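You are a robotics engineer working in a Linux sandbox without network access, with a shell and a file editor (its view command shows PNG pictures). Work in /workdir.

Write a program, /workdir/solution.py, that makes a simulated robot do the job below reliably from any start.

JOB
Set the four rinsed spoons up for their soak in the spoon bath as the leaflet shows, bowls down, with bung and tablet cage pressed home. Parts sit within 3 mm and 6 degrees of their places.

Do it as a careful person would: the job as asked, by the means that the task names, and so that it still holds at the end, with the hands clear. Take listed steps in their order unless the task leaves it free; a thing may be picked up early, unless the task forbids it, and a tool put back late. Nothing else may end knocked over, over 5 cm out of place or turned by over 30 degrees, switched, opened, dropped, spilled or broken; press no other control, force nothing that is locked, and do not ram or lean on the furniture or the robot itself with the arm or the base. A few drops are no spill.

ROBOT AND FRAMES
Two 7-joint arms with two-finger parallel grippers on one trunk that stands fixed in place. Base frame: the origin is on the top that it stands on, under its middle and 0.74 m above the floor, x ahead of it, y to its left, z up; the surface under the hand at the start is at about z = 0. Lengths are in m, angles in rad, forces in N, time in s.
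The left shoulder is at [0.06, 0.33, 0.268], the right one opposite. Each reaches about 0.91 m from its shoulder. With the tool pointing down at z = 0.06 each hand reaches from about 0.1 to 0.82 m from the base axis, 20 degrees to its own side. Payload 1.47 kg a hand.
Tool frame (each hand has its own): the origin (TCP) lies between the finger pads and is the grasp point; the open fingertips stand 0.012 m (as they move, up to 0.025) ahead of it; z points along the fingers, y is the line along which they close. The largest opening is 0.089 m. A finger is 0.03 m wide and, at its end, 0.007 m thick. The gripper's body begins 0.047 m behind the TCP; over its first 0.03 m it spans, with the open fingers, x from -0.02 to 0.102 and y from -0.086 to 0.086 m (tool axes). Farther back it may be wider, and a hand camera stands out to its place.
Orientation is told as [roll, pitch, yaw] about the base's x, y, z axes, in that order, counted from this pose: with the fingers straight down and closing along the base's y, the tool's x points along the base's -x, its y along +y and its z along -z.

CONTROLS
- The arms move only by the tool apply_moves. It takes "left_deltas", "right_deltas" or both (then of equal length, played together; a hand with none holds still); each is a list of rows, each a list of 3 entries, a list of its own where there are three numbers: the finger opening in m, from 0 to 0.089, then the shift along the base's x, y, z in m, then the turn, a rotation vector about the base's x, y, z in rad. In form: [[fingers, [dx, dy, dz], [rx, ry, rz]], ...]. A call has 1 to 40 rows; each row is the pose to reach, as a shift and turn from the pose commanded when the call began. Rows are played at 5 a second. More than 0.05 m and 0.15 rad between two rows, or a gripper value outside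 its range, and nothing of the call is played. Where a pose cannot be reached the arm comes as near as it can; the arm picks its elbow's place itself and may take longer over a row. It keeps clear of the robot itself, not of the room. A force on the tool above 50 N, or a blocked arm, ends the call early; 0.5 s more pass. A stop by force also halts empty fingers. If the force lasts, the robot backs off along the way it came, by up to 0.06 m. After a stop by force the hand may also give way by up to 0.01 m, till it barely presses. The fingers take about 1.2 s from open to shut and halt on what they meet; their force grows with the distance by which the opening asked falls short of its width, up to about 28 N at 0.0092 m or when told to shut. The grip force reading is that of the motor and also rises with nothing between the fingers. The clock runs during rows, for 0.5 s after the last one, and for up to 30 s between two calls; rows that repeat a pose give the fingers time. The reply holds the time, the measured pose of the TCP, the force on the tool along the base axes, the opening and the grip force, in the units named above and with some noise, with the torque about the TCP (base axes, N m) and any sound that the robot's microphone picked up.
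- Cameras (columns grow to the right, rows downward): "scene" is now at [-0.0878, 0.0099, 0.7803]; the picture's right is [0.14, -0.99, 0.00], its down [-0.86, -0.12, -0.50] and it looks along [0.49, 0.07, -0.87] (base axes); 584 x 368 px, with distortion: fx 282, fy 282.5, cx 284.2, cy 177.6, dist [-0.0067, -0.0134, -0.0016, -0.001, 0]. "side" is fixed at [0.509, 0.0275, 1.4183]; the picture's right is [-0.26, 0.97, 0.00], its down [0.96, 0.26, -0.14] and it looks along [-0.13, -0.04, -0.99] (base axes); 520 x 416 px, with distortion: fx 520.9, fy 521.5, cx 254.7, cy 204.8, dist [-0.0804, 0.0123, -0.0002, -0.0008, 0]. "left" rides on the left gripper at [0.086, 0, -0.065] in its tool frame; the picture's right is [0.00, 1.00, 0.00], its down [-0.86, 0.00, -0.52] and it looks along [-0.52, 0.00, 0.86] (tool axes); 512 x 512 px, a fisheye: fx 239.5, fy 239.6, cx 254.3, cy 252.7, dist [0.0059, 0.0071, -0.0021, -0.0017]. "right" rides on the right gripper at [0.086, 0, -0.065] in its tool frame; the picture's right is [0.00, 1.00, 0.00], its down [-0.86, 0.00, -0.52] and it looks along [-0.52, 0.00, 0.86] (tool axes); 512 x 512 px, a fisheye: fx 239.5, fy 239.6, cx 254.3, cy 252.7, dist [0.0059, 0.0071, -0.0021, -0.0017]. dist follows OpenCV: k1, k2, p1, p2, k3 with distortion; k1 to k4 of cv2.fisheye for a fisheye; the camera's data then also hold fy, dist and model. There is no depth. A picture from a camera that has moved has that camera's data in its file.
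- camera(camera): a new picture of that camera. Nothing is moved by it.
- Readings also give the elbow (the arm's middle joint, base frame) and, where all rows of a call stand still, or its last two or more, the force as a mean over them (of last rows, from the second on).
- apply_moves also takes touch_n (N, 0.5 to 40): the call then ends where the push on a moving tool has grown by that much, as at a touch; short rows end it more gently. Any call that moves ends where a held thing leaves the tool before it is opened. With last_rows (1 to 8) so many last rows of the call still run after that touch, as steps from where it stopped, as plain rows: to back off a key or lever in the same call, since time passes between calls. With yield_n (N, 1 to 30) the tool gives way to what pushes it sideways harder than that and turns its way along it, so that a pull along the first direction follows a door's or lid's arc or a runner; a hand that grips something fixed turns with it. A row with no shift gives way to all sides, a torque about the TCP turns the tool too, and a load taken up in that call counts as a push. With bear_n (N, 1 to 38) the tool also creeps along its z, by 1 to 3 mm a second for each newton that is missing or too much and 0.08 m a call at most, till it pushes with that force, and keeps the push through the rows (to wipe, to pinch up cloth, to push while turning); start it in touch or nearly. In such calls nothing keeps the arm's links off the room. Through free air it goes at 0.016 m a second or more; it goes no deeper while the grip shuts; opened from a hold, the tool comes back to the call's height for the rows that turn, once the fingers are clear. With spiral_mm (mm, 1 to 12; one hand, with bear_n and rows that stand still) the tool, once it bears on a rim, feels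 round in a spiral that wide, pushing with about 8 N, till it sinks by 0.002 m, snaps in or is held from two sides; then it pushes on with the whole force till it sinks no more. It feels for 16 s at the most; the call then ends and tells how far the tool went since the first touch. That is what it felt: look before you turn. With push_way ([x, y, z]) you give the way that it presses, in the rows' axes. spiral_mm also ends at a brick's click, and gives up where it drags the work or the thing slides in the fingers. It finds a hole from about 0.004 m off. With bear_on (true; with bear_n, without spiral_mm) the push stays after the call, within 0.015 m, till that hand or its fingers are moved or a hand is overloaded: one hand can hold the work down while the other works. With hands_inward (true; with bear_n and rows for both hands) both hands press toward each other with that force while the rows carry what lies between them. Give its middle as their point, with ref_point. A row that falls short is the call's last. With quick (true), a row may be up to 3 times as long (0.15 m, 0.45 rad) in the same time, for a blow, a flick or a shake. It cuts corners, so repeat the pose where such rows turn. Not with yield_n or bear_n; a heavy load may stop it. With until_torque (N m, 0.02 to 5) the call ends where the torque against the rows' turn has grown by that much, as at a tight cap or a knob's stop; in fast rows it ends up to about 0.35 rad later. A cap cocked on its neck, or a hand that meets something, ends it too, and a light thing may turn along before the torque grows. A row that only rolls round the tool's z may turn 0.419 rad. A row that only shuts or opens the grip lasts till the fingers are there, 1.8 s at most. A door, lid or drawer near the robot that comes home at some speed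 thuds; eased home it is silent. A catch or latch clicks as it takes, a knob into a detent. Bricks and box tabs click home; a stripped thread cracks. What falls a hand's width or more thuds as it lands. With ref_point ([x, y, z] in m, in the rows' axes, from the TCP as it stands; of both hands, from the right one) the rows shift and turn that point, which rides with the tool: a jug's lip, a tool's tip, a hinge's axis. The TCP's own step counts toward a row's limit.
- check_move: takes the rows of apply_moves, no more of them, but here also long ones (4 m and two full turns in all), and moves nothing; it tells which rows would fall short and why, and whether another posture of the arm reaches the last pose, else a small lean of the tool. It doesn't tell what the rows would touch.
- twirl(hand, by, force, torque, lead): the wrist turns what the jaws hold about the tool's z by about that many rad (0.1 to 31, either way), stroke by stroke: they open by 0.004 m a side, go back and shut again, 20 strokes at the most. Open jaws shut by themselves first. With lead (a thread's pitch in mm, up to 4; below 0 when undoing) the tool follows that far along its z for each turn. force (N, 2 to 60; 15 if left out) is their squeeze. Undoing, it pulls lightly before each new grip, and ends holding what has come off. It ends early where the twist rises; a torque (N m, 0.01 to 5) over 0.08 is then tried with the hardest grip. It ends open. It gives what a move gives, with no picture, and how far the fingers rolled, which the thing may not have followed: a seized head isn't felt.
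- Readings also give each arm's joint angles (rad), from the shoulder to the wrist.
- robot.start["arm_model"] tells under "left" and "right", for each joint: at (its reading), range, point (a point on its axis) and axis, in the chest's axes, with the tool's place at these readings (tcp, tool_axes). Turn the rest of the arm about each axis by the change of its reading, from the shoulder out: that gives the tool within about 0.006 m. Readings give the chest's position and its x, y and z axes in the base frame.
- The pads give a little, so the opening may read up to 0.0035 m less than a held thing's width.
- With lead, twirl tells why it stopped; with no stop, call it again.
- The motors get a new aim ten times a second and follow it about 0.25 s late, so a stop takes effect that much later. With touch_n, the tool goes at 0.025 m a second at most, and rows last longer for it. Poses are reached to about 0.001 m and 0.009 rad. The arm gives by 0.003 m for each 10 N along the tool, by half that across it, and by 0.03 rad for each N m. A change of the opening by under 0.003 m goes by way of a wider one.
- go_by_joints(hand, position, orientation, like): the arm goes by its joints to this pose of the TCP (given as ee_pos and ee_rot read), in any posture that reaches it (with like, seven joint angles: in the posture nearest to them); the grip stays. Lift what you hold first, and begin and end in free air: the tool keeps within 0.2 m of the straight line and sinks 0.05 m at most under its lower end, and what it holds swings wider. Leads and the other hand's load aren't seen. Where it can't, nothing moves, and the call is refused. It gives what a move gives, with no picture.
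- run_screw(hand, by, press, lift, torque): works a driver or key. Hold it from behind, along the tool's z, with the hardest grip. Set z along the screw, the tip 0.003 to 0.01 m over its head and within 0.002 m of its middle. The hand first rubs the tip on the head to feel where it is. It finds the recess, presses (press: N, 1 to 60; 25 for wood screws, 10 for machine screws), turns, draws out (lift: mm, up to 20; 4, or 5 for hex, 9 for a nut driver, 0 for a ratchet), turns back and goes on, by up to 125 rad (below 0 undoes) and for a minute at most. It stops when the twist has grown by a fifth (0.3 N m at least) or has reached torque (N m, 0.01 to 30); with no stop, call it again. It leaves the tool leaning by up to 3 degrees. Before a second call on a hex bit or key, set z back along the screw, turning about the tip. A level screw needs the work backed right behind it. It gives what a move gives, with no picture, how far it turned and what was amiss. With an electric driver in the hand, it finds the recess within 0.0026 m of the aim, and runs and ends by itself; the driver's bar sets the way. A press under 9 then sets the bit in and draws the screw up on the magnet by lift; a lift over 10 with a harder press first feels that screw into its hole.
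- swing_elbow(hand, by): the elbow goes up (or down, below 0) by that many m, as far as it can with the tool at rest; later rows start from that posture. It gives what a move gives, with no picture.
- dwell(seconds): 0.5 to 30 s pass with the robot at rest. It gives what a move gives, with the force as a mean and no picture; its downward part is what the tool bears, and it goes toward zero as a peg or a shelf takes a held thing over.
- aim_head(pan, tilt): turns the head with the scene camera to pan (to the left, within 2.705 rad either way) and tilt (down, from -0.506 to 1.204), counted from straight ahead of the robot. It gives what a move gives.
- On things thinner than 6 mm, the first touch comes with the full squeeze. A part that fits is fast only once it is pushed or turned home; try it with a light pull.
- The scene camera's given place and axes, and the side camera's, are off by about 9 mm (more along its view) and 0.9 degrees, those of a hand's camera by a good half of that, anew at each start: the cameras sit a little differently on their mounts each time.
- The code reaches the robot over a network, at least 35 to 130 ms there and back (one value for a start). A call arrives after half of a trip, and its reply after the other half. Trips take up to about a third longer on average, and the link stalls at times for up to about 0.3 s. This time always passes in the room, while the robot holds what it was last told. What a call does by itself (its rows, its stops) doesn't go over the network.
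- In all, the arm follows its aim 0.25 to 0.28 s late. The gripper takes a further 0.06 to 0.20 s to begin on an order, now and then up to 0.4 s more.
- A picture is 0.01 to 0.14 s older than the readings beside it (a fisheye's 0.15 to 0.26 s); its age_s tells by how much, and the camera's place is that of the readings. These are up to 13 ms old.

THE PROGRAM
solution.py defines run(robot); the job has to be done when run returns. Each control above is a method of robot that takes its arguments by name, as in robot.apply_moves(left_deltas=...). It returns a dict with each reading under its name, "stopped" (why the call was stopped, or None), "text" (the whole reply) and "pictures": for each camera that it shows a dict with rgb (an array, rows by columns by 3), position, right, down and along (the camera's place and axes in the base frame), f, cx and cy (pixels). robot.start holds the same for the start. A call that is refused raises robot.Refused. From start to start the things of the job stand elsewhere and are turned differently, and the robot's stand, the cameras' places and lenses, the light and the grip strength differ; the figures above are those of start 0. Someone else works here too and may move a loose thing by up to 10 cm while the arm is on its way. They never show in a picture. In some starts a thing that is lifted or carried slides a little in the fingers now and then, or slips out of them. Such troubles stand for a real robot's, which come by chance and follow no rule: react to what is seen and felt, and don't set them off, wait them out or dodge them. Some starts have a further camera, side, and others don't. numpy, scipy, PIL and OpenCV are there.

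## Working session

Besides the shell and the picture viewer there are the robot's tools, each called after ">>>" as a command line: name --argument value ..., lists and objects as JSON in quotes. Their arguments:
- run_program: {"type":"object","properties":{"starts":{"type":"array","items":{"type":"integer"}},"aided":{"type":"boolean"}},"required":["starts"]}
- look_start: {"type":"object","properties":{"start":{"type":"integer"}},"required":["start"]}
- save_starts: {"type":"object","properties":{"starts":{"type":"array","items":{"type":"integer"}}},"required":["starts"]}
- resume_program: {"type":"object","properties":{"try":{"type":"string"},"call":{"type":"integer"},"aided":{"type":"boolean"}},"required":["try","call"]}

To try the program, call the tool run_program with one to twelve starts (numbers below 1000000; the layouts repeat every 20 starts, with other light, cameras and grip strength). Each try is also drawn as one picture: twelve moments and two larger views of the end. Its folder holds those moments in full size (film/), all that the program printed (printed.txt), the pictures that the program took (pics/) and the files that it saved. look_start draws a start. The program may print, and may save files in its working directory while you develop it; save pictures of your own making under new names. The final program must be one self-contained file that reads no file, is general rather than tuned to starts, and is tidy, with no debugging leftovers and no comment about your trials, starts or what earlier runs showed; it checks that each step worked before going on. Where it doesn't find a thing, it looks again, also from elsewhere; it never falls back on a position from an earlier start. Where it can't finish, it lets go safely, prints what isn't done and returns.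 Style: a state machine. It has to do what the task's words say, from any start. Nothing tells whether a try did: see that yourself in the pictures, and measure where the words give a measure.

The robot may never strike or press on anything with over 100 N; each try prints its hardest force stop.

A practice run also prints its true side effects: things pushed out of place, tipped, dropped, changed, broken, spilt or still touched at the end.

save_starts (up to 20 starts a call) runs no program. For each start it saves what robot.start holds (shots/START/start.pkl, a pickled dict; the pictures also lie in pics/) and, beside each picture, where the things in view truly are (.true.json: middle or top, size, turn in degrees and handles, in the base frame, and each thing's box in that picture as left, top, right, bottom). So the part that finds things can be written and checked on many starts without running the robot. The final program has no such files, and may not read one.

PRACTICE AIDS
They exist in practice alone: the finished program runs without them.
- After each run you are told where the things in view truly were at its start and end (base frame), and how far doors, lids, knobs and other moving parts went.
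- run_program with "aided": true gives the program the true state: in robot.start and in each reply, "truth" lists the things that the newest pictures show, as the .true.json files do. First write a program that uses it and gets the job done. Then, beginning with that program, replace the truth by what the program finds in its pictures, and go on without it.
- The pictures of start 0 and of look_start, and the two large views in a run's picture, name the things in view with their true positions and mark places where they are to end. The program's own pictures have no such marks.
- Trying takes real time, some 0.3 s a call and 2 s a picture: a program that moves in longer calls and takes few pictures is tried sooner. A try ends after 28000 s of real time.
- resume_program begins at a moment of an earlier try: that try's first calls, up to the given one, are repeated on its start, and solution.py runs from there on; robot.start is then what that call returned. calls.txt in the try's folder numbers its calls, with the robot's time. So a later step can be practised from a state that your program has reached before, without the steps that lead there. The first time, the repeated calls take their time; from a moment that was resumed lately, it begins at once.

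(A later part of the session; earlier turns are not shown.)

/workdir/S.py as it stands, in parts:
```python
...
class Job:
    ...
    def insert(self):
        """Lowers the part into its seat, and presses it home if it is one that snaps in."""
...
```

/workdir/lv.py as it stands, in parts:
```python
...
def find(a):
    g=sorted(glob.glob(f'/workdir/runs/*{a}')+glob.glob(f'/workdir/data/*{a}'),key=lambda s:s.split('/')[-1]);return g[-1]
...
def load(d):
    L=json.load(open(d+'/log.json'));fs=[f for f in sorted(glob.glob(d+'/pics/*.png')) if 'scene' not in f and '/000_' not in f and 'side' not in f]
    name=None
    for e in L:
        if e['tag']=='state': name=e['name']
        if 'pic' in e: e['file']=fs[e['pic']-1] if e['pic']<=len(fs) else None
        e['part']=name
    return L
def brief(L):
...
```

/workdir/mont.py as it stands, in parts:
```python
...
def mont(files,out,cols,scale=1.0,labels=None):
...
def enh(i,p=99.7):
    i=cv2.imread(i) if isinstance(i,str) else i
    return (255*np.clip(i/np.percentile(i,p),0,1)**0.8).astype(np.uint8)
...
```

>>> run_program --starts '[3,4,5,7,10,14,17,26]' --aided true

```text
start 3: the program ran to its end; ended at 630 s after 468 calls; force stops 0; side effects: none; picture: runs/018_start3/film.png
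truly, at the start (base frame, m): spoon bath middle [0.249, 0.03, 0.026], turned -92.0 degrees; sterilising tablet middle [0.402, -0.057, 0.007], turned -11.0 degrees; blue comb middle [0.284, 0.18, 0.021], turned 0.0 degrees; white comb middle [0.284, 0.225, 0.021], turned 0.0 degrees; steel weight bar middle [0.289, 0.306, 0.019], turned 8.0 degrees; white dosing spoon middle [0.284, -0.208, 0.034], turned 0.0 degrees; brown dosing spoon middle [0.284, -0.318, 0.034], turned 0.0 degrees; brown dosing spoon middle [0.284, -0.152, 0.034], turned 0.0 degrees; red dosing spoon middle [0.284, -0.263, 0.034], turned 0.0 degrees; drain bung middle [0.136, -0.164, 0.008], turned -11.0 degrees; tablet cage middle [0.543, 0.332, 0.009], turned -28.0 degrees; spoon soak leaflet middle [0.613, -0.008, 0.133], turned -93.0 degrees; handle board middle [0.399, 0.435, 0.089], turned 0.0 degrees; short divider middle [0.399, 0.475, 0.037], turned 0.0 degrees; green bottle cap middle [0.236, 0.38, 0.008], turned 90.0 degrees; short divider middle [0.399, 0.515, 0.037], turned 0.0 degrees
truly, at the end (base frame, m): spoon bath middle [0.248, 0.031, 0.026], turned -92.0 degrees; sterilising tablet middle [0.233, 0.079, 0.013], turned -81.0 degrees; blue comb middle [0.281, 0.03, 0.023], turned -92.0 degrees; white comb middle [0.181, 0.033, 0.023], turned -92.0 degrees; steel weight bar middle [0.231, 0.032, 0.05], turned -92.0 degrees; white dosing spoon middle [0.249, 0.101, 0.036], turned -2.0 degrees; brown dosing spoon middle [0.245, 0.006, 0.036], turned -2.0 degrees; brown dosing spoon middle [0.248, 0.054, 0.036], turned -1.0 degrees; red dosing spoon middle [0.245, -0.039, 0.036], turned -2.0 degrees; drain bung middle [0.255, -0.019, 0.015], turned 100.0 degrees; tablet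 cage middle [0.233, 0.079, 0.015], turned -92.0 degrees; handle board middle [0.399, 0.435, 0.089], turned 0.0 degrees; short divider middle [0.399, 0.515, 0.037], turned 0.0 degrees; short divider middle [0.399, 0.475, 0.037], turned 0.0 degrees; yellow bottle cap middle [0.236, 0.52, 0.008], turned 90.0 degrees; gift box leaflet middle [0.513, -0.59, 0.133], turned -90.0 degrees
truly, parts that move: red gift box left lid wing turns from 90 (shut) to 0 (open) degrees: 0 at the start, 0 to 0 on the way, 0 at the end; red gift box lid turns from 90 (shut) to 0 (open) degrees: -0 at the start, -0 to -0 on the way, -0 at the end; red gift box lid flap turns from 90 (shut) to 0 (open) degrees: 0 at the start, 0 to 0 on the way, 0 at the end; red gift box left back ear turns from 90 (shut) to 0 (open) degrees: 0 at the start, 0 to 0 on the way, 0 at the end; red gift box left side turns from 90 (shut) to 0 (open) degrees: 0 at the start, 0 to 0 on the way, 0 at the end; red gift box left front ear turns from 90 (shut) to 0 (open) degrees: -0 at the start, -0 to -0 on the way, -0 at the end
Done: all parts are in the bath.

start 4: the program ran to its end; ended at 993 s after 750 calls; force stops 0; side effects: none; picture: runs/018_start4/film.png
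truly, at the start (base frame, m): spoon bath middle [0.208, 0.02, 0.026], turned 17.0 degrees; sterilising tablet middle [0.321, 0.395, 0.007], turned 143.0 degrees; blue comb middle [0.284, 0.18, 0.021], turned 0.0 degrees; white comb middle [0.284, 0.225, 0.021], turned 0.0 degrees; steel weight bar middle [0.284, 0.27, 0.023], turned 0.0 degrees; white dosing spoon middle [0.284, -0.207, 0.034], turned 0.0 degrees; brown dosing spoon middle [0.284, -0.317, 0.034], turned 0.0 degrees; brown dosing spoon middle [0.284, -0.152, 0.034], turned 0.0 degrees; red dosing spoon middle [0.284, -0.262, 0.034], turned 0.0 degrees; drain bung middle [0.488, -0.209, 0.008], turned 79.0 degrees; tablet cage middle [0.384, 0.091, 0.009], turned -88.0 degrees; spoon soak leaflet middle [0.606, 0.036, 0.133], turned -90.0 degrees; handle board middle [0.399, 0.435, 0.089], turned 0.0 degrees; green bottle cap middle [0.236, 0.38, 0.008], turned 90.0 degrees
truly, at the end (base frame, m): spoon bath middle [0.208, 0.02, 0.026], turned 17.0 degrees; sterilising tablet middle [0.321, 0.395, 0.007], turned 143.0 degrees; blue comb middle [0.284, 0.18, 0.021], turned 0.0 degrees; white comb middle [0.284, 0.225, 0.021], turned 0.0 degrees; steel weight bar middle [0.284, 0.27, 0.023], turned 0.0 degrees; white dosing spoon middle [0.284, -0.207, 0.034], turned 0.0 degrees; brown dosing spoon middle [0.284, -0.317, 0.034], turned 0.0 degrees; brown dosing spoon middle [0.284, -0.152, 0.034], turned 0.0 degrees; red dosing spoon middle [0.284, -0.262, 0.034], turned 0.0 degrees; drain bung middle [0.448, -0.245, 0.008], turned 103.0 degrees; tablet cage middle [0.384, 0.091, 0.009], turned -88.0 degrees; red gift box left lid wing middle [0.27, -0.455, 0.002], turned to 0.0 degrees (shut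 90.0, open 0.0); red gift box left back ear middle [0.178, -0.444, 0.002], turned to 0.0 degrees (shut 90.0, open 0.0); handle board middle [0.399, 0.435, 0.089], turned 0.0 degrees; red gift box lid flap middle [0.351, -0.57, 0.002], turned to 0.0 degrees (shut 90.0, open 0.0); red gift box lid middle [0.267, -0.57, 0.002], turned to -0.0 degrees (shut 90.0, open 0.0)
truly, parts that move: red gift box left lid wing turns from 90 (shut) to 0 (open) degrees: 0 at the start, 0 to 0 on the way, 0 at the end; red gift box lid turns from 90 (shut) to 0 (open) degrees: -0 at the start, -0 to -0 on the way, -0 at the end; red gift box lid flap turns from 90 (shut) to 0 (open) degrees: 0 at the start, 0 to 0 on the way, 0 at the end; red gift box left back ear turns from 90 (shut) to 0 (open) degrees: 0 at the start, 0 to 0 on the way, 0 at the end
Stopped: the bung would not go into its place. Not in place: bung, tablet, tablet cage, blue comb, white comb, white spoon, first brown spoon, second brown spoon, red spoon, weight bar

start 5: the program ran to its end; ended at 396 s after 320 calls; force stops 0; side effects: none; picture: runs/018_start5/film.png
truly, at the start (base frame, m): spoon bath middle [0.2, 0.051, 0.026], turned -88.0 degrees; sterilising tablet middle [0.343, 0.131, 0.007], turned -109.0 degrees; blue comb middle [0.178, 0.191, 0.017], turned -2.0 degrees; white comb middle [0.234, 0.275, 0.021], turned 0.0 degrees; steel weight bar middle [0.234, 0.32, 0.023], turned 0.0 degrees; white dosing spoon middle [0.234, -0.158, 0.034], turned 0.0 degrees; brown dosing spoon middle [0.234, -0.268, 0.034], turned 0.0 degrees; brown dosing spoon middle [0.234, -0.102, 0.034], turned 0.0 degrees; red dosing spoon middle [0.234, -0.213, 0.034], turned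 0.0 degrees; drain bung middle [0.36, 0.032, 0.008], turned 145.0 degrees; tablet cage middle [0.311, 0.412, 0.009], turned -111.0 degrees; spoon soak leaflet middle [0.57, 0.001, 0.133], turned -88.0 degrees; handle board middle [0.349, 0.485, 0.089], turned 0.0 degrees; short divider middle [0.349, 0.525, 0.037], turned 0.0 degrees; short divider middle [0.349, 0.565, 0.037], turned 0.0 degrees; green bottle cap middle [0.186, 0.43, 0.008], turned 90.0 degrees
truly, at the end (base frame, m): spoon bath middle [0.199, 0.051, 0.026], turned -87.0 degrees; sterilising tablet middle [0.18, 0.099, 0.013], turned -39.0 degrees; blue comb middle [0.178, 0.191, 0.017], turned -2.0 degrees; white comb middle [0.234, 0.275, 0.021], turned 0.0 degrees; steel weight bar middle [0.234, 0.32, 0.023], turned 0.0 degrees; white dosing spoon middle [0.234, -0.158, 0.034], turned 0.0 degrees; brown dosing spoon middle [0.234, -0.268, 0.034], turned 0.0 degrees; brown dosing spoon middle [0.234, -0.102, 0.034], turned 0.0 degrees; red dosing spoon middle [0.234, -0.213, 0.034], turned 0.0 degrees; drain bung middle [0.21, 0.002, 0.015], turned -168.0 degrees; tablet cage middle [0.18, 0.098, 0.015], turned -88.0 degrees; handle board middle [0.349, 0.485, 0.089], turned 0.0 degrees; short divider middle [0.349, 0.525, 0.037], turned 0.0 degrees; short divider middle [0.349, 0.565, 0.037], turned 0.0 degrees; green bottle cap middle [0.186, 0.5, 0.008], turned 90.0 degrees; yellow bottle cap middle [0.186, 0.57, 0.008], turned 90.0 degrees
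truly, parts that move: red gift box lid flap turns from 90 (shut) to 0 (open) degrees: 0 at the start, 0 to 0 on the way, 0 at the end; red gift box lid turns from 90 (shut) to 0 (open) degrees: -0 at the start, -0 to -0 on the way, -0 at the end; red gift box left lid wing turns from 90 (shut) to 0 (open) degrees: 0 at the start, 0 to 0 on the way, 0 at the end; red gift box back wall turns from 90 (shut) to 0 (open) degrees: -0 at the start, -0 to -0 on the way, -0 at the end; red gift box left back ear turns from 90 (shut) to 0 (open) degrees: 0 at the start, 0 to 0 on the way, 0 at the end
Stopped: no way to take hold of the blue comb. Not in place: blue comb, white comb, white spoon, first brown spoon, second brown spoon, red spoon, weight bar

start 7: the program ran to its end; ended at 643 s after 497 calls; force stops 0; side effects: none; picture: runs/018_start7/film.png
truly, at the start (base frame, m): spoon bath middle [0.24, 0.034, 0.026], turned -83.0 degrees; sterilising tablet middle [0.466, 0.342, 0.007], turned -44.0 degrees; blue comb middle [0.284, 0.18, 0.021], turned 0.0 degrees; white comb middle [0.284, 0.225, 0.021], turned 0.0 degrees; steel weight bar middle [0.284, 0.27, 0.023], turned 0.0 degrees; white dosing spoon middle [0.284, -0.208, 0.034], turned 0.0 degrees; brown dosing spoon middle [0.284, -0.318, 0.034], turned 0.0 degrees; brown dosing spoon middle [0.284, -0.152, 0.034], turned 0.0 degrees; red dosing spoon middle [0.284, -0.263, 0.034], turned 0.0 degrees; drain bung middle [0.412, -0.216, 0.008], turned 30.0 degrees; tablet cage middle [0.137, 0.207, 0.009], turned -55.0 degrees; spoon soak leaflet middle [0.601, -0.052, 0.133], turned -88.0 degrees; handle board middle [0.399, 0.435, 0.089], turned 0.0 degrees; green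 bottle cap middle [0.236, 0.38, 0.008], turned 90.0 degrees; yellow bottle cap middle [0.164, 0.38, 0.008], turned 90.0 degrees; short divider middle [0.399, 0.475, 0.037], turned 0.0 degrees
truly, at the end (base frame, m): spoon bath middle [0.24, 0.034, 0.026], turned -83.0 degrees; blue comb middle [0.274, 0.039, 0.023], turned -83.0 degrees; white comb middle [0.175, 0.025, 0.023], turned -83.0 degrees; steel weight bar middle [0.224, 0.033, 0.05], turned -83.0 degrees; white dosing spoon middle [0.231, 0.103, 0.036], turned 8.0 degrees; brown dosing spoon middle [0.242, 0.01, 0.036], turned 8.0 degrees; brown dosing spoon middle [0.236, 0.058, 0.036], turned 7.0 degrees; red dosing spoon middle [0.248, -0.037, 0.036], turned 8.0 degrees; drain bung middle [0.255, -0.014, 0.015], turned 127.0 degrees; tablet cage middle [0.218, 0.08, 0.015], turned -83.0 degrees; handle board middle [0.399, 0.435, 0.089], turned 0.0 degrees; short divider middle [0.399, 0.515, 0.037], turned 0.0 degrees; short divider middle [0.399, 0.475, 0.037], turned 0.0 degrees; yellow bottle cap middle [0.236, 0.52, 0.008], turned 90.0 degrees; gift box leaflet middle [0.513, -0.59, 0.133], turned -90.0 degrees; green bottle cap middle [0.236, 0.45, 0.008], turned 90.0 degrees
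truly, parts that move: red gift box left lid wing turns from 90 (shut) to 0 (open) degrees: 0 at the start, 0 to 0 on the way, 0 at the end; red gift box lid turns from 90 (shut) to 0 (open) degrees: -0 at the start, -0 to -0 on the way, -0 at the end; red gift box lid flap turns from 90 (shut) to 0 (open) degrees: 0 at the start, 0 to 0 on the way, 0 at the end; red gift box left back ear turns from 90 (shut) to 0 (open) degrees: 0 at the start, 0 to 0 on the way, 0 at the end; red gift box left side turns from 90 (shut) to 0 (open) degrees: 0 at the start, 0 to 0 on the way, 0 at the end; red gift box back wall turns from 90 (shut) to 0 (open) degrees: -0 at the start, -0 to -0 on the way, -0 at the end
Done: all parts are in the bath.

start 10: the program ran to its end; ended at 752 s after 553 calls; force stops 0; side effects: none; picture: runs/018_start10/film.png
truly, at the start (base frame, m): spoon bath middle [0.304, 0.014, 0.026], turned 86.0 degrees; sterilising tablet middle [0.098, 0.247, 0.007], turned -16.0 degrees; blue comb middle [0.284, 0.18, 0.021], turned 0.0 degrees; white comb middle [0.284, 0.225, 0.021], turned 0.0 degrees; steel weight bar middle [0.284, 0.27, 0.023], turned 0.0 degrees; white dosing spoon middle [0.284, -0.207, 0.034], turned 0.0 degrees; brown dosing spoon middle [0.284, -0.317, 0.034], turned 0.0 degrees; brown dosing spoon middle [0.284, -0.152, 0.034], turned 0.0 degrees; red dosing spoon middle [0.284, -0.262, 0.034], turned 0.0 degrees; drain bung middle [0.486, -0.283, 0.008], turned 88.0 degrees; tablet cage middle [0.457, 0.338, 0.009], turned 115.0 degrees; handle board middle [0.399, 0.435, 0.089], turned 0.0 degrees; short divider middle [0.399, 0.475, 0.037], turned 0.0 degrees; spoon soak leaflet middle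 [0.619, -0.011, 0.133], turned -87.0 degrees; green bottle cap middle [0.236, 0.38, 0.008], turned 90.0 degrees; short divider middle [0.399, 0.515, 0.037], turned 0.0 degrees
truly, at the end (base frame, m): spoon bath middle [0.303, 0.015, 0.026], turned 86.0 degrees; sterilising tablet middle [0.316, -0.034, 0.013], turned 84.0 degrees; blue comb middle [0.27, 0.017, 0.023], turned -94.0 degrees; white comb middle [0.369, 0.011, 0.023], turned -94.0 degrees; steel weight bar middle [0.319, 0.013, 0.05], turned -94.0 degrees; white dosing spoon middle [0.3, -0.055, 0.036], turned 176.0 degrees; brown dosing spoon middle [0.306, 0.038, 0.036], turned 176.0 degrees; brown dosing spoon middle [0.303, -0.008, 0.036], turned 177.0 degrees; red dosing spoon middle [0.31, 0.085, 0.036], turned 176.0 degrees; drain bung middle [0.297, 0.065, 0.015], turned 20.0 degrees; tablet cage middle [0.316, -0.034, 0.015], turned 86.0 degrees; handle board middle [0.399, 0.435, 0.089], turned 0.0 degrees; short divider middle [0.399, 0.515, 0.037], turned 0.0 degrees; short divider middle [0.399, 0.475, 0.037], turned 0.0 degrees; yellow bottle cap middle [0.236, 0.52, 0.008], turned 90.0 degrees; gift box leaflet middle [0.513, -0.59, 0.133], turned -90.0 degrees
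truly, parts that move: red gift box left lid wing turns from 90 (shut) to 0 (open) degrees: 0 at the start, 0 to 0 on the way, 0 at the end; red gift box lid turns from 90 (shut) to 0 (open) degrees: -0 at the start, -0 to -0 on the way, -0 at the end; red gift box lid flap turns from 90 (shut) to 0 (open) degrees: 0 at the start, 0 to 0 on the way, 0 at the end; red gift box left back ear turns from 90 (shut) to 0 (open) degrees: 0 at the start, 0 to 0 on the way, 0 at the end; red gift box left side turns from 90 (shut) to 0 (open) degrees: 0 at the start, 0 to 0 on the way, 0 at the end
Done: all parts are in the bath.

start 14: the program ran to its end; ended at 722 s after 571 calls; force stops 0; side effects: none; picture: runs/018_start14/film.png
truly, at the start (base frame, m): spoon bath middle [0.344, 0.046, 0.026], turned -92.0 degrees; sterilising tablet middle [0.339, 0.197, 0.007], turned -179.0 degrees; blue comb middle [0.284, 0.23, 0.021], turned 0.0 degrees; white comb middle [0.284, 0.275, 0.021], turned 0.0 degrees; steel weight bar middle [0.247, 0.365, 0.019], turned 6.0 degrees; white dosing spoon middle [0.284, -0.157, 0.034], turned 0.0 degrees; brown dosing spoon middle [0.284, -0.267, 0.034], turned 0.0 degrees; brown dosing spoon middle [0.284, -0.102, 0.034], turned 0.0 degrees; red dosing spoon middle [0.284, -0.212, 0.034], turned 0.0 degrees; drain bung middle [0.476, -0.146, 0.008], turned 3.0 degrees; tablet cage middle [0.397, 0.361, 0.009], turned -56.0 degrees; wooden bottle carrier middle [0.304, 0.72, 0.031], turned -90.0 degrees; short divider middle [0.399, 0.565, 0.037], turned 0.0 degrees; yellow bottle cap middle [0.236, 0.57, 0.008], turned 90.0 degrees; handle board middle [0.399, 0.485, 0.089], turned 0.0 degrees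; short divider middle [0.399, 0.525, 0.037], turned 0.0 degrees
truly, at the end (base frame, m): spoon bath middle [0.342, 0.046, 0.026], turned -92.0 degrees; sterilising tablet middle [0.328, 0.094, 0.013], turned 178.0 degrees; blue comb middle [0.376, 0.045, 0.023], turned -92.0 degrees; white comb middle [0.276, 0.049, 0.023], turned -92.0 degrees; steel weight bar middle [0.237, -0.148, 0.043], turned -30.0 degrees; white dosing spoon middle [0.345, 0.116, 0.036], turned -2.0 degrees; brown dosing spoon middle [0.341, 0.023, 0.036], turned -2.0 degrees; brown dosing spoon middle [0.343, 0.07, 0.036], turned -2.0 degrees; red dosing spoon middle [0.338, -0.024, 0.036], turned -2.0 degrees; drain bung middle [0.349, -0.004, 0.015], turned 113.0 degrees; tablet cage middle [0.328, 0.095, 0.015], turned -92.0 degrees; handle board middle [0.399, 0.485, 0.089], turned 0.0 degrees; red gift box left back ear middle [0.178, -0.394, 0.002], turned to 0.0 degrees (shut 90.0, open 0.0); short divider middle [0.399, 0.525, 0.037], turned 0.0 degrees; red gift box left lid wing middle [0.27, -0.405, 0.002], turned to 0.0 degrees (shut 90.0, open 0.0); short divider middle [0.399, 0.565, 0.037], turned 0.0 degrees
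truly, parts that move: red gift box lid turns from 90 (shut) to 0 (open) degrees: -0 at the start, -0 to -0 on the way, -0 at the end; red gift box lid flap turns from 90 (shut) to 0 (open) degrees: 0 at the start, 0 to 0 on the way, 0 at the end; red gift box left lid wing turns from 90 (shut) to 0 (open) degrees: 0 at the start, 0 to 0 on the way, 0 at the end; red gift box back wall turns from 90 (shut) to 0 (open) degrees: -0 at the start, -0 to -0 on the way, -0 at the end; red gift box left back ear turns from 90 (shut) to 0 (open) degrees: 0 at the start, 0 to 0 on the way, 0 at the end; red gift box left side turns from 90 (shut) to 0 (open) degrees: 0 at the start, 0 to 0 on the way, 0 at the end; red gift box left front ear turns from 90 (shut) to 0 (open) degrees: -0 at the start, -0 to -0 on the way, -0 at the end
Stopped: no way to take hold of the weight bar. Not in place: weight bar

start 17: the program ran to its end; ended at 1036 s after 763 calls; force stops 0; side effects: none; picture: runs/018_start17/film.png
truly, at the start (base frame, m): spoon bath middle [0.265, 0.032, 0.026], turned -87.0 degrees; sterilising tablet middle [0.472, -0.097, 0.007], turned 83.0 degrees; blue comb middle [0.284, 0.18, 0.021], turned 0.0 degrees; white comb middle [0.284, 0.225, 0.021], turned 0.0 degrees; steel weight bar middle [0.242, 0.301, 0.019], turned 18.0 degrees; white dosing spoon middle [0.284, -0.208, 0.034], turned 0.0 degrees; brown dosing spoon middle [0.284, -0.318, 0.034], turned 0.0 degrees; brown dosing spoon middle [0.284, -0.152, 0.034], turned 0.0 degrees; red dosing spoon middle [0.284, -0.263, 0.034], turned 0.0 degrees; drain bung middle [0.194, -0.128, 0.008], turned 107.0 degrees; tablet cage middle [0.474, 0.195, 0.009], turned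 -163.0 degrees; spoon soak leaflet middle [0.624, -0.026, 0.133], turned -91.0 degrees; handle board middle [0.399, 0.435, 0.089], turned 0.0 degrees; short divider middle [0.399, 0.475, 0.037], turned 0.0 degrees; green bottle cap middle [0.236, 0.38, 0.008], turned 90.0 degrees; short divider middle [0.399, 0.515, 0.037], turned 0.0 degrees
truly, at the end (base frame, m): spoon bath middle [0.265, 0.032, 0.026], turned -87.0 degrees; sterilising tablet middle [0.472, -0.097, 0.007], turned 83.0 degrees; blue comb middle [0.284, 0.18, 0.021], turned 0.0 degrees; white comb middle [0.284, 0.225, 0.021], turned 0.0 degrees; steel weight bar middle [0.242, 0.301, 0.019], turned 18.0 degrees; white dosing spoon middle [0.284, -0.207, 0.034], turned 0.0 degrees; brown dosing spoon middle [0.284, -0.318, 0.034], turned 0.0 degrees; brown dosing spoon middle [0.286, -0.155, 0.018], turned 22.0 degrees; red dosing spoon middle [0.284, -0.263, 0.034], turned 0.0 degrees; drain bung middle [0.194, -0.128, 0.008], turned 107.0 degrees; tablet cage middle [0.474, 0.195, 0.009], turned -163.0 degrees; red gift box left back ear middle [0.178, -0.444, 0.002], turned to 0.0 degrees (shut 90.0, open 0.0); red gift box left lid wing middle [0.27, -0.455, 0.002], turned to 0.0 degrees (shut 90.0, open 0.0); red gift box left side middle [0.084, -0.444, 0.002], turned to 0.0 degrees (shut 90.0, open 0.0); handle board middle [0.399, 0.435, 0.089], turned 0.0 degrees; short divider middle [0.399, 0.515, 0.037], turned 0.0 degrees
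truly, parts that move: red gift box left lid wing turns from 90 (shut) to 0 (open) degrees: 0 at the start, 0 to 0 on the way, 0 at the end; red gift box lid turns from 90 (shut) to 0 (open) degrees: -0 at the start, -0 to -0 on the way, -0 at the end; red gift box lid flap turns from 90 (shut) to 0 (open) degrees: 0 at the start, 0 to 0 on the way, 0 at the end; red gift box left back ear turns from 90 (shut) to 0 (open) degrees: 0 at the start, 0 to 0 on the way, 0 at the end; red gift box left side turns from 90 (shut) to 0 (open) degrees: 0 at the start, 0 to 0 on the way, 0 at the end
Stopped: the bung would not go into its place. Not in place: bung, tablet, tablet cage, blue comb, white comb, white spoon, first brown spoon, second brown spoon, red spoon, weight bar

start 26: the program ran to its end; ended at 594 s after 437 calls; force stops 0; side effects: none; picture: runs/018_start26/film.png
truly, at the start (base frame, m): spoon bath middle [0.218, 0.032, 0.026], turned 104.0 degrees; sterilising tablet middle [0.411, -0.053, 0.007], turned -41.0 degrees; blue comb middle [0.284, 0.18, 0.021], turned 0.0 degrees; white comb middle [0.284, 0.225, 0.021], turned 0.0 degrees; steel weight bar middle [0.285, 0.318, 0.019], turned 13.0 degrees; white dosing spoon middle [0.284, -0.207, 0.034], turned 0.0 degrees; brown dosing spoon middle [0.284, -0.317, 0.034], turned 0.0 degrees; brown dosing spoon middle [0.284, -0.152, 0.034], turned 0.0 degrees; red dosing spoon middle [0.284, -0.262, 0.034], turned 0.0 degrees; drain bung middle [0.466, -0.337, 0.008], turned -68.0 degrees; tablet cage middle [0.479, 0.32, 0.009], turned -35.0 degrees; spoon soak leaflet middle [0.606, -0.094, 0.133], turned -92.0 degrees; wooden bottle carrier middle [0.304, 0.67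, 0.031], turned -90.0 degrees; short divider middle [0.399, 0.515, 0.037], turned 0.0 degrees; yellow bottle cap middle [0.236, 0.52, 0.008], turned 90.0 degrees; green tea bottle middle [0.274, 0.84, 0.062], turned 0.0 degrees
truly, at the end (base frame, m): spoon bath middle [0.218, 0.032, 0.026], turned 105.0 degrees; sterilising tablet middle [0.246, -0.01, 0.013], turned 18.0 degrees; blue comb middle [0.185, 0.024, 0.023], turned -75.0 degrees; white comb middle [0.282, 0.049, 0.023], turned -75.0 degrees; steel weight bar middle [0.234, 0.036, 0.05], turned -75.0 degrees; white dosing spoon middle [0.237, -0.036, 0.036], turned -166.0 degrees; brown dosing spoon middle [0.213, 0.055, 0.036], turned -166.0 degrees; brown dosing spoon middle [0.225, 0.009, 0.036], turned -166.0 degrees; red dosing spoon middle [0.202, 0.101, 0.036], turned -165.0 degrees; drain bung middle [0.196, 0.078, 0.015], turned -99.0 degrees; tablet cage middle [0.245, -0.01, 0.015], turned -76.0 degrees; handle board middle [0.399, 0.435, 0.089], turned 0.0 degrees; short divider middle [0.399, 0.515, 0.037], turned 0.0 degrees; short divider middle [0.399, 0.475, 0.037], turned 0.0 degrees; yellow bottle cap middle [0.236, 0.52, 0.008], turned 90.0 degrees; gift box leaflet middle [0.513, -0.59, 0.133], turned -90.0 degrees
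truly, parts that move: red gift box left lid wing turns from 90 (shut) to 0 (open) degrees: 0 at the start, 0 to 0 on the way, 0 at the end; red gift box lid turns from 90 (shut) to 0 (open) degrees: -0 at the start, -0 to -0 on the way, -0 at the end; red gift box lid flap turns from 90 (shut) to 0 (open) degrees: 0 at the start, 0 to 0 on the way, 0 at the end; red gift box left back ear turns from 90 (shut) to 0 (open) degrees: 0 at the start, 0 to 0 on the way, 0 at the end; red gift box left side turns from 90 (shut) to 0 (open) degrees: 0 at the start, 0 to 0 on the way, 0 at the end
Done: all parts are in the bath.
```

```bash
cd /workdir; cp -r runs/018_* data/; df -h /workdir | tail -1; cat > q.py <<'E'
from lv import *
import re,io,contextlib
for a in sys.argv[1:]:
    b=io.StringIO()
    with contextlib.redirect_stdout(b): brief(load(find(a)))
    print('#',a)
    for l in b.getvalue().split('\n'):
        if not l or l.startswith('None@0: survey') and len(l)<16: continue
        m=re.fullmatch(r'.*@\d+: reach\(\w p-?0.0 x-?\d+ g\d+\) \S+ \S+ grip carry align\[(.*)\] insert( <snap>)? release verify (\S+)( finish)?',l)
        if m and np.abs(np.array(m[1].split(),float)).max()<2 and float(m[3])>.3: continue
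        print(l[:520])
E
python3 q.py 018_start{3,7,10,26,14,5,4,17}
```

```text
/dev/vda        252G  3.4G   78G   5% /
# 018_start3
bung@101: reach(l p0.0 x0 g12) refused106 refused107 reach(l p0.0 x0 g12) refused112 refused113 reach(l p0.0 x0 g7) refused120 refused121 reach(l p0.0 x0 g7) refused129 refused130 reach(l p0.0 x0 g6) refused138 refused139 reach(l p0.0 x0 g6) refused145 refused146 reach(l p0.2 x5 g9) reach(l p-0.2 x5 g9) reach(l p0.2 x5 g6) 0.41 0.47 grip carry align[ 0.7 -0.5  0.4] insert <snap> release verify 0.30
white comb@289: reach(l p0.0 x0 g30) 0.43 0.44 grip carry align[-2.  -0.9 -0.3] insert release verify 0.48
None@466: finish
# 018_start7
bung@101: reach(r p0.0 x0 g18) 0.43 0.48 grip carry align[-0.9 -0.4  3.7] insert <snap> release verify 0.34
tablet cage@163: reach(r p0.4 x-9 g6) reach(l p0.4 x-9 g6) 0.78 0.71 grip carry align[0.2 0.8 0.1] insert <snap> release verify 0.61Traceback (most recent call last):
  File "/workdir/q.py", line 10, in <module>
    if m and np.abs(np.array(m[1].split(),float)).max()<2 and float(m[3])>.3: continue
                    ~~~~~~~~^^^^^^^^^^^^^^^^^^^^
ValueError: could not convert string to float: '-0.3]'
```

```bash
cd /workdir; sed -i 's/align\\\[(\.\*)\\\]/align\\[([^]]*)\\]/' q.py; python3 q.py 018_start{7,10,26,14,5,4,17}
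```

```text
# 018_start7
bung@101: reach(r p0.0 x0 g18) 0.43 0.48 grip carry align[-0.9 -0.4  3.7] insert <snap> release verify 0.34
tablet cage@163: reach(r p0.4 x-9 g6) reach(l p0.4 x-9 g6) 0.78 0.71 grip carry align[0.2 0.8 0.1] insert <snap> release verify 0.61
blue comb@234: reach(l p0.0 x-20 g7) 0.59 0.60 grip carry align[-1.3 -0.8 -0.3] insert release verify 0.55 reach(l p-0.0 x0 g19) 0.53 0.47 grip carry align[ 0.1 -0.8 -0.5] insert release verify 0.56
red spoon@409: reach(r p0.0 x12 g34) 0.75 0.74 grip carry !424:stopped in row 2 (right h dropped find reach(r p0.0 x12 g34) 0.75 0.74 grip carry align[ 0.  -1.2  0.1] insert release verify 0.74
None@495: finish
# 018_start10
bung@101: reach(r p0.0 x0 g10) 0.62 0.35 grip withdraw find reach(r p0.0 x0 g21) 0.58 0.63 grip carry align[-1.  -0.1 -0.1] insert <snap> release verify 0.50
tablet@157: reach(r p-0.4 x4 g-4) reach(r p-0.4 x4 g-4) reach(l p0.9 x8 g1) 0.54 0.57 grip carry !212:stopped in row 3 (left ha dropped find reach(r p-0.4 x3 g-2) reach(r p-0.4 x3 g-2) reach(l p-0.4 x3 g-2) 0.62 0.64 grip carry align[-0.1 -0.2 -0.2] insert release verify 0.47
tablet cage@285: reach(l p0.0 x0 g21) 0.70 0.72 grip carry !301:stopped in row 11 (left h dropped find reach(l p0.0 x0 g12) 0.56 0.69 grip carry align[-0.4 -0.1  0.1] insert <snap> release verify 0.55
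None@551: finish
# 018_start26
bung@101: reach(r p-0.2 x-3 g6) 0.69 0.69 grip carry align[-0.3 -0.2 -0.1] insert <snap> release verify 0.48
white spoon@248: reach(r p0.0 x12 g23) 0.57 0.58 grip withdraw find reach(l p0.0 x12 g23) 0.51 0.54 grip carry align[-0.7 -0.2 -0. ] insert release verify 0.67
None@435: finish
# 018_start14
weight bar@367: reach(l p-0.2 x5 g3) 0.44 0.46 grip carry align[-1.2 -0.7  4. ] insert carry align[-0.7 -0.1 -0.4] insert carry align[-0.1  0.2 -0.3] insert carry align[-0.1 -0.1 -0. ] insert carry align[-0.1 -0.  -0. ] insert carry align[ 0. -0.  0.] insert put_back find reach(l p0.0 x0 g30) 0.25 0.15 find reach(r p0.0 x0 g34) 0.21 find reach(r p0.0 x0 g34) 0.15 find reach
# 018_start5
tablet cage@161: reach(l p-0.2 x-4 g13) 0.79 0.83 grip carry align[-0.8  0.5 -0.4] insert <snap> release verify 0.71
blue comb@193: reach(r p0.0 x0 g-10) refused206 refused207 reach(r p0.0 x0 g-10) refused216 refused217 reach(l p-0.6 x-68 g-6) 0.56 0.46 grip withdraw find reach(r p0.0 x0 g-9) refused257 refused258 reach(r p0.2 x15 g-11) reach(r p-0.5 x-68 g-7) 0.72 0.63 grip withdraw find reach(r p0.0 x0 g-9) refused313 refused314 reach
# 018_start4
bung@101: reach(r p0.0 x0 g9) 0.60 0.65 grip carry !118:stopped in row 8 (right h dropped find reach(r p0.0 x0 g30) 0.47 0.41 grip withdraw find reach(r p0.0 x0 g18) 0.39 0.39 grip withdraw find reach(r p0.0 x0 g12) 0.41 0.39 grip withdraw find reach(r p0.0 x0 g10) 0.38 0.41 grip withdraw find reach(l p0.0 x0 g31) 0.46 0.42 grip withdraw find reach(l p0.0 x0 g21) 0.38 0.38 grip withdraw find reach(r p0.0 x0 g10) 0.40 0.44 grip withdraw find reach(l p0.0 x0 g24) 0.48 0.44 grip withdraw find reach(r p0.2 x-5 g14) 0.5
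# 018_start17
bung@101: reach(l p0.4 x1 g4) 0.42 0.45 grip withdraw find reach(r p-0.2 x0 g2) 0.66 0.53 grip withdraw find reach(l p0.2 x-1 g1) 0.31 0.33 grip withdraw find reach(l p-0.2 x0 g1) 0.64 0.52 grip withdraw find reach(r p0.2 x-1 g1) 0.30 0.33 grip withdraw find reach(r p0.4 x1 g4) 0.42 0.42 grip withdraw find reach(l p0.4 x1 g4) 0.42 0.44 grip withdraw find reach(r p-0.2 x0 g2) 0.66 0.53 grip withdraw find reach(l p0.0 x0 g-2) 0.44 0.40 grip withdraw find reach(l p0.2 x-1 g1) 0.32 0.37 grip withdraw find reach(l p-0.2
```

```bash
cd /workdir; python3 lv.py 018_start17 101 135 | cut -c1-170 | grep -v check; echo; python3 lv.py 018_start26 256 264 | cut -c1-170;  python3 - <<'E'
from lv import *
from mont import *
ims=[]
for d,ns in (('018_start17',(108,113)),('018_start5',(226,232)),('018_start4',(130,140))):
    L=load(find(d));P=[e for e in L if 'pic' in e and e['n']>=ns[0]]
    for e in P[:2]: ims.append(enh(e['file']));print(d,e['n'],e['tag'])
mont(ims,'/tmp/a.png',3,1.25)
E
```

```text
101 go_by r t123 [ 299.9 -500.2  359.9] [-0.0, 0.0, -1.9] w88.8 [-0.5 -1.5 -0.2]
   sight tablet cage | 1.24 [474.2 195.4   0.2] y18.1 t0.0 | 0.42 [237.1 449.6  -0. ] y159.0 t0.0
   sight tablet | 1.20 [471.5 -96.3   0. ] y0.0 t0.0 | 0.31 [349.2 276.1   1.8] y-0.0 t0.0
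   sight bung | 0.59 [ 193.8 -127.7    0.6] y-0.0 t0.0 | 0.17 [ 193.  -323.9    0.2] y-0.0 t0.0
   sight white spoon | 0.99 [ 282.8 -206.9   24.5] y-0.0 t0.1 | 0.25 [377.   38.2  26.9] y-83.4 t0.0
   sight first brown spoon | 1.58 [ 282.6 -152.    22.8] y0.0 t0.0 | 1.58 [ 282.5 -317.    22.8] y0.0 t0.0
   sight second brown spoon | 1.58 [ 282.5 -317.    22.8] y0.0 t0.0 | 0.23 [371.7 -78.2  22.7] y-100.9 t0.0
   sight red spoon | 1.68 [ 282.5 -262.    23.1] y-0.0 t0.0 | 0.17 [ 160.8 -469.2   -0.6] y3.6 t0.0
   sight weight bar | 1.01 [242.2 300.4   0.9] y18.0 t0.1 | 0.35 [ 523.8 -132.9    0.6] y91.6 t0.0
   sight blue comb | 1.05 [284.3 180.3   4.3] y0.1 t0.1 | 0.44 [331.2 180.4   4.3] y0.1 t0.0
   sight white comb | 1.18 [284.6 225.3   4.5] y0.1 t0.0 | 0.64 [237.7 225.3   4.5] y0.0 t0.0
101 == choose None None
101 == reach bung [ 193.8 -127.7    0. ] y-0.0 t0.0
   plan left [ 194.4 -117.9   31.2] [ 0.6  9.8 31.2] gap 4
104 apply l t149 [198.7 -37.9 219.8] [-0.0, 0.4, 1.51] w33.8 [-0.2 -0.1 -0.1]
105 apply l t150 [197.2 -74.9 131.8] [-0.0, 0.4, 1.51] w33.8 [-0.1  0.3  1.2]
107 pic 33 l | spoon bat [265.  32.  26.] y-87.0 t0 f0 | drain bun [ 194. -128.    8.] y107.0 t0 f0
   refine bung [ 195.6 -127.7   -0.2] y-0.0 t0.0 0.42
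108 apply l t155 [197.5 -97.9  76.2] [-0.0, 0.4, 1.51] w33.8 [ 0.2  0.5 -0.5] {'touch_n': 5}
110 pic 34 l | spoon bat [265.  32.  26.] y-87.0 t0 f0 | drain bun [ 194. -128.    8.] y107.0 t0 f0
   refine bung [ 195.4 -127.6   -0.7] y-0.0 t0.0 0.45
110 == grip bung [ 195.4 -127.6   -0.7] y-0.0 t0.0
111 apply l t157 [ 197.2 -100.3   71.1] [-0.0, 0.4, 1.51] w33.8 [-0.5 -0.1  0.1]
112 apply l t160 [ 197.1 -112.    44.9] [-0.0, 0.4, 1.51] w33.8 [-0.4  0.8  1.5] {'touch_n': 4} stopped in row 10 (left hand):
112 == withdraw bung 
113 apply l t162 [199.4 -72.  140.5] [-0.0, 0.4, 1.51] w33.8 [-0.1  0.2  0.5]
113 == find bung [ 195.4 -127.6   -0.7] y-0.0 t0.0
114 apply l t163 [201.7 -20.  278.9] [-0.0, 0.4, 1.51] w33.8 [ 0.4 -0.3 -0.4]
115 go_by l t165 [299.9 500.1 359. ] [0.0, 0.0, 1.9] w33.8 [ 0.2 -0.9 -0.3]
117 apply r t168 [ 284.9 -192.3  219.4] [-0.0, 0.45, -0.99] w88.8 [-0.2  0.4  0.1]
118 apply r t169 [ 267.1 -166.4  154.4] [-0.0, 0.45, -0.98] w88.8 [0.1 0.  0. ]
119 apply r t170 [ 267.2 -166.5  154.6] [0.0, 0.45, -0.98] w88.8 [ 0.5 -0.3  0. ]
121 pic 35 r | spoon bat [265.  32.  26.] y-87.0 t0 f0 | drain bun [ 194. -128.    8.] y107.0 t0 f0
122 apply r t173 [ 267.6 -216.7  154.8] [0.0, 0.45, -0.98] w88.8 [-0.2  0.5  0.4]
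124 pic 36 r | spoon bat [265.  32.  26.] y-87.0 t0 f0 | drain bun [ 194. -128.    8.] y107.0 t0 f0
125 apply r t175 [ 218.3 -215.9  154.6] [0.0, 0.44, -0.98] w88.8 [ 0.1 -0.8 -0.1]
127 pic 37 r | spoon bat [265.  32.  26.] y-87.0 t0 f0 | drain bun [ 194. -128.    8.] y107.0 t0 f0
   sight bung | 0.76 [ 193.1 -127.5   -1.1] y-0.0 t0.0 | 0.21 [ 195.6 -331.1    0.4] y-0.0 t0.0
127 == choose bung [ 193.1 -127.5    0. ] y-0.0 t0.0
127 == reach bung [ 193.1 -127.5    0. ] y-0.0 t0.0
   plan right [ 193.4 -122.5   32.7] [ 0.3  5.  32.7] gap 2
130 apply r t180 [194.7 -98.1 155. ] [-0.0, -0.2, -1.63] w34.2 [-0.9  0.   0.1]
131 apply r t181 [ 194.8 -101.8  141.5] [-0.0, -0.2, -1.63] w34.2 [ 0.3  0.3 -0.3]
133 pic 38 r | spoon bat [265.  32.  26.] y-87.0 t0 f0 | drain bun [ 194. -128.    8.] y107.0 t0 f0
   refine bung [ 193.5 -127.3   -0.1] y0.0 t0.0 0.66
134 apply r t185 [ 193.9 -112.7   82.8] [-0.0, -0.2, -1.63] w34.2 [ 0.6  0.5 -0.7] {'touch_n': 5}

256 pic 58 r | spoon bat [218.  32.  26.] y105.0 t0 f0 | white dos [ 284. -207.   34.] y0.0 t180 f23
   refine white spoon [ 282.4 -206.6   23.3] y0.0 t0.0 0.57
257 apply r t348 [ 295.4 -204.7   95. ] [0.0, 0.0, -3.14] w27.0 [-0.4  1.1  0.5] {'touch_n': 5}
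259 pic 59 r | spoon bat [218.  32.  26.] y105.0 t0 f0 | white dos [ 284. -207.   34.] y0.0 t180 f23
   refine white spoon [ 282.7 -206.7   24. ] y0.0 t0.0 0.58
259 == grip white spoon [ 282.7 -206.7   24. ] y0.0 t0.0
260 apply r t350 [ 294.9 -204.8   91.8] [0.0, 0.0, -3.14] w27.0 [ 0.2 -0.3 -0.3]
261 apply r t353 [ 295.1 -205.9   45.9] [0.0, 0.0, -3.14] w27.0 [-0.4  0.5 -0.1] {'touch_n': 4}
261 == withdraw white spoon 
262 apply r t355 [ 295.7 -205.1  137.9] [0.0, 0.0, -3.14] w27.0 [-0.8 -0.3  1.2]
262 == find white spoon [ 282.7 -206.7   24. ] y0.0 t0.0
263 check every row is in reach
264 apply r t356 [ 294.8 -204.6  152.5] [0.0, 0.0, -3.14] w27.0 [-0.8  0.2 -0.6]
018_start17 110 reach
018_start17 121 find
018_start5 227 reach
018_start5 230 reach
018_start4 130 find
018_start4 136 reach
```

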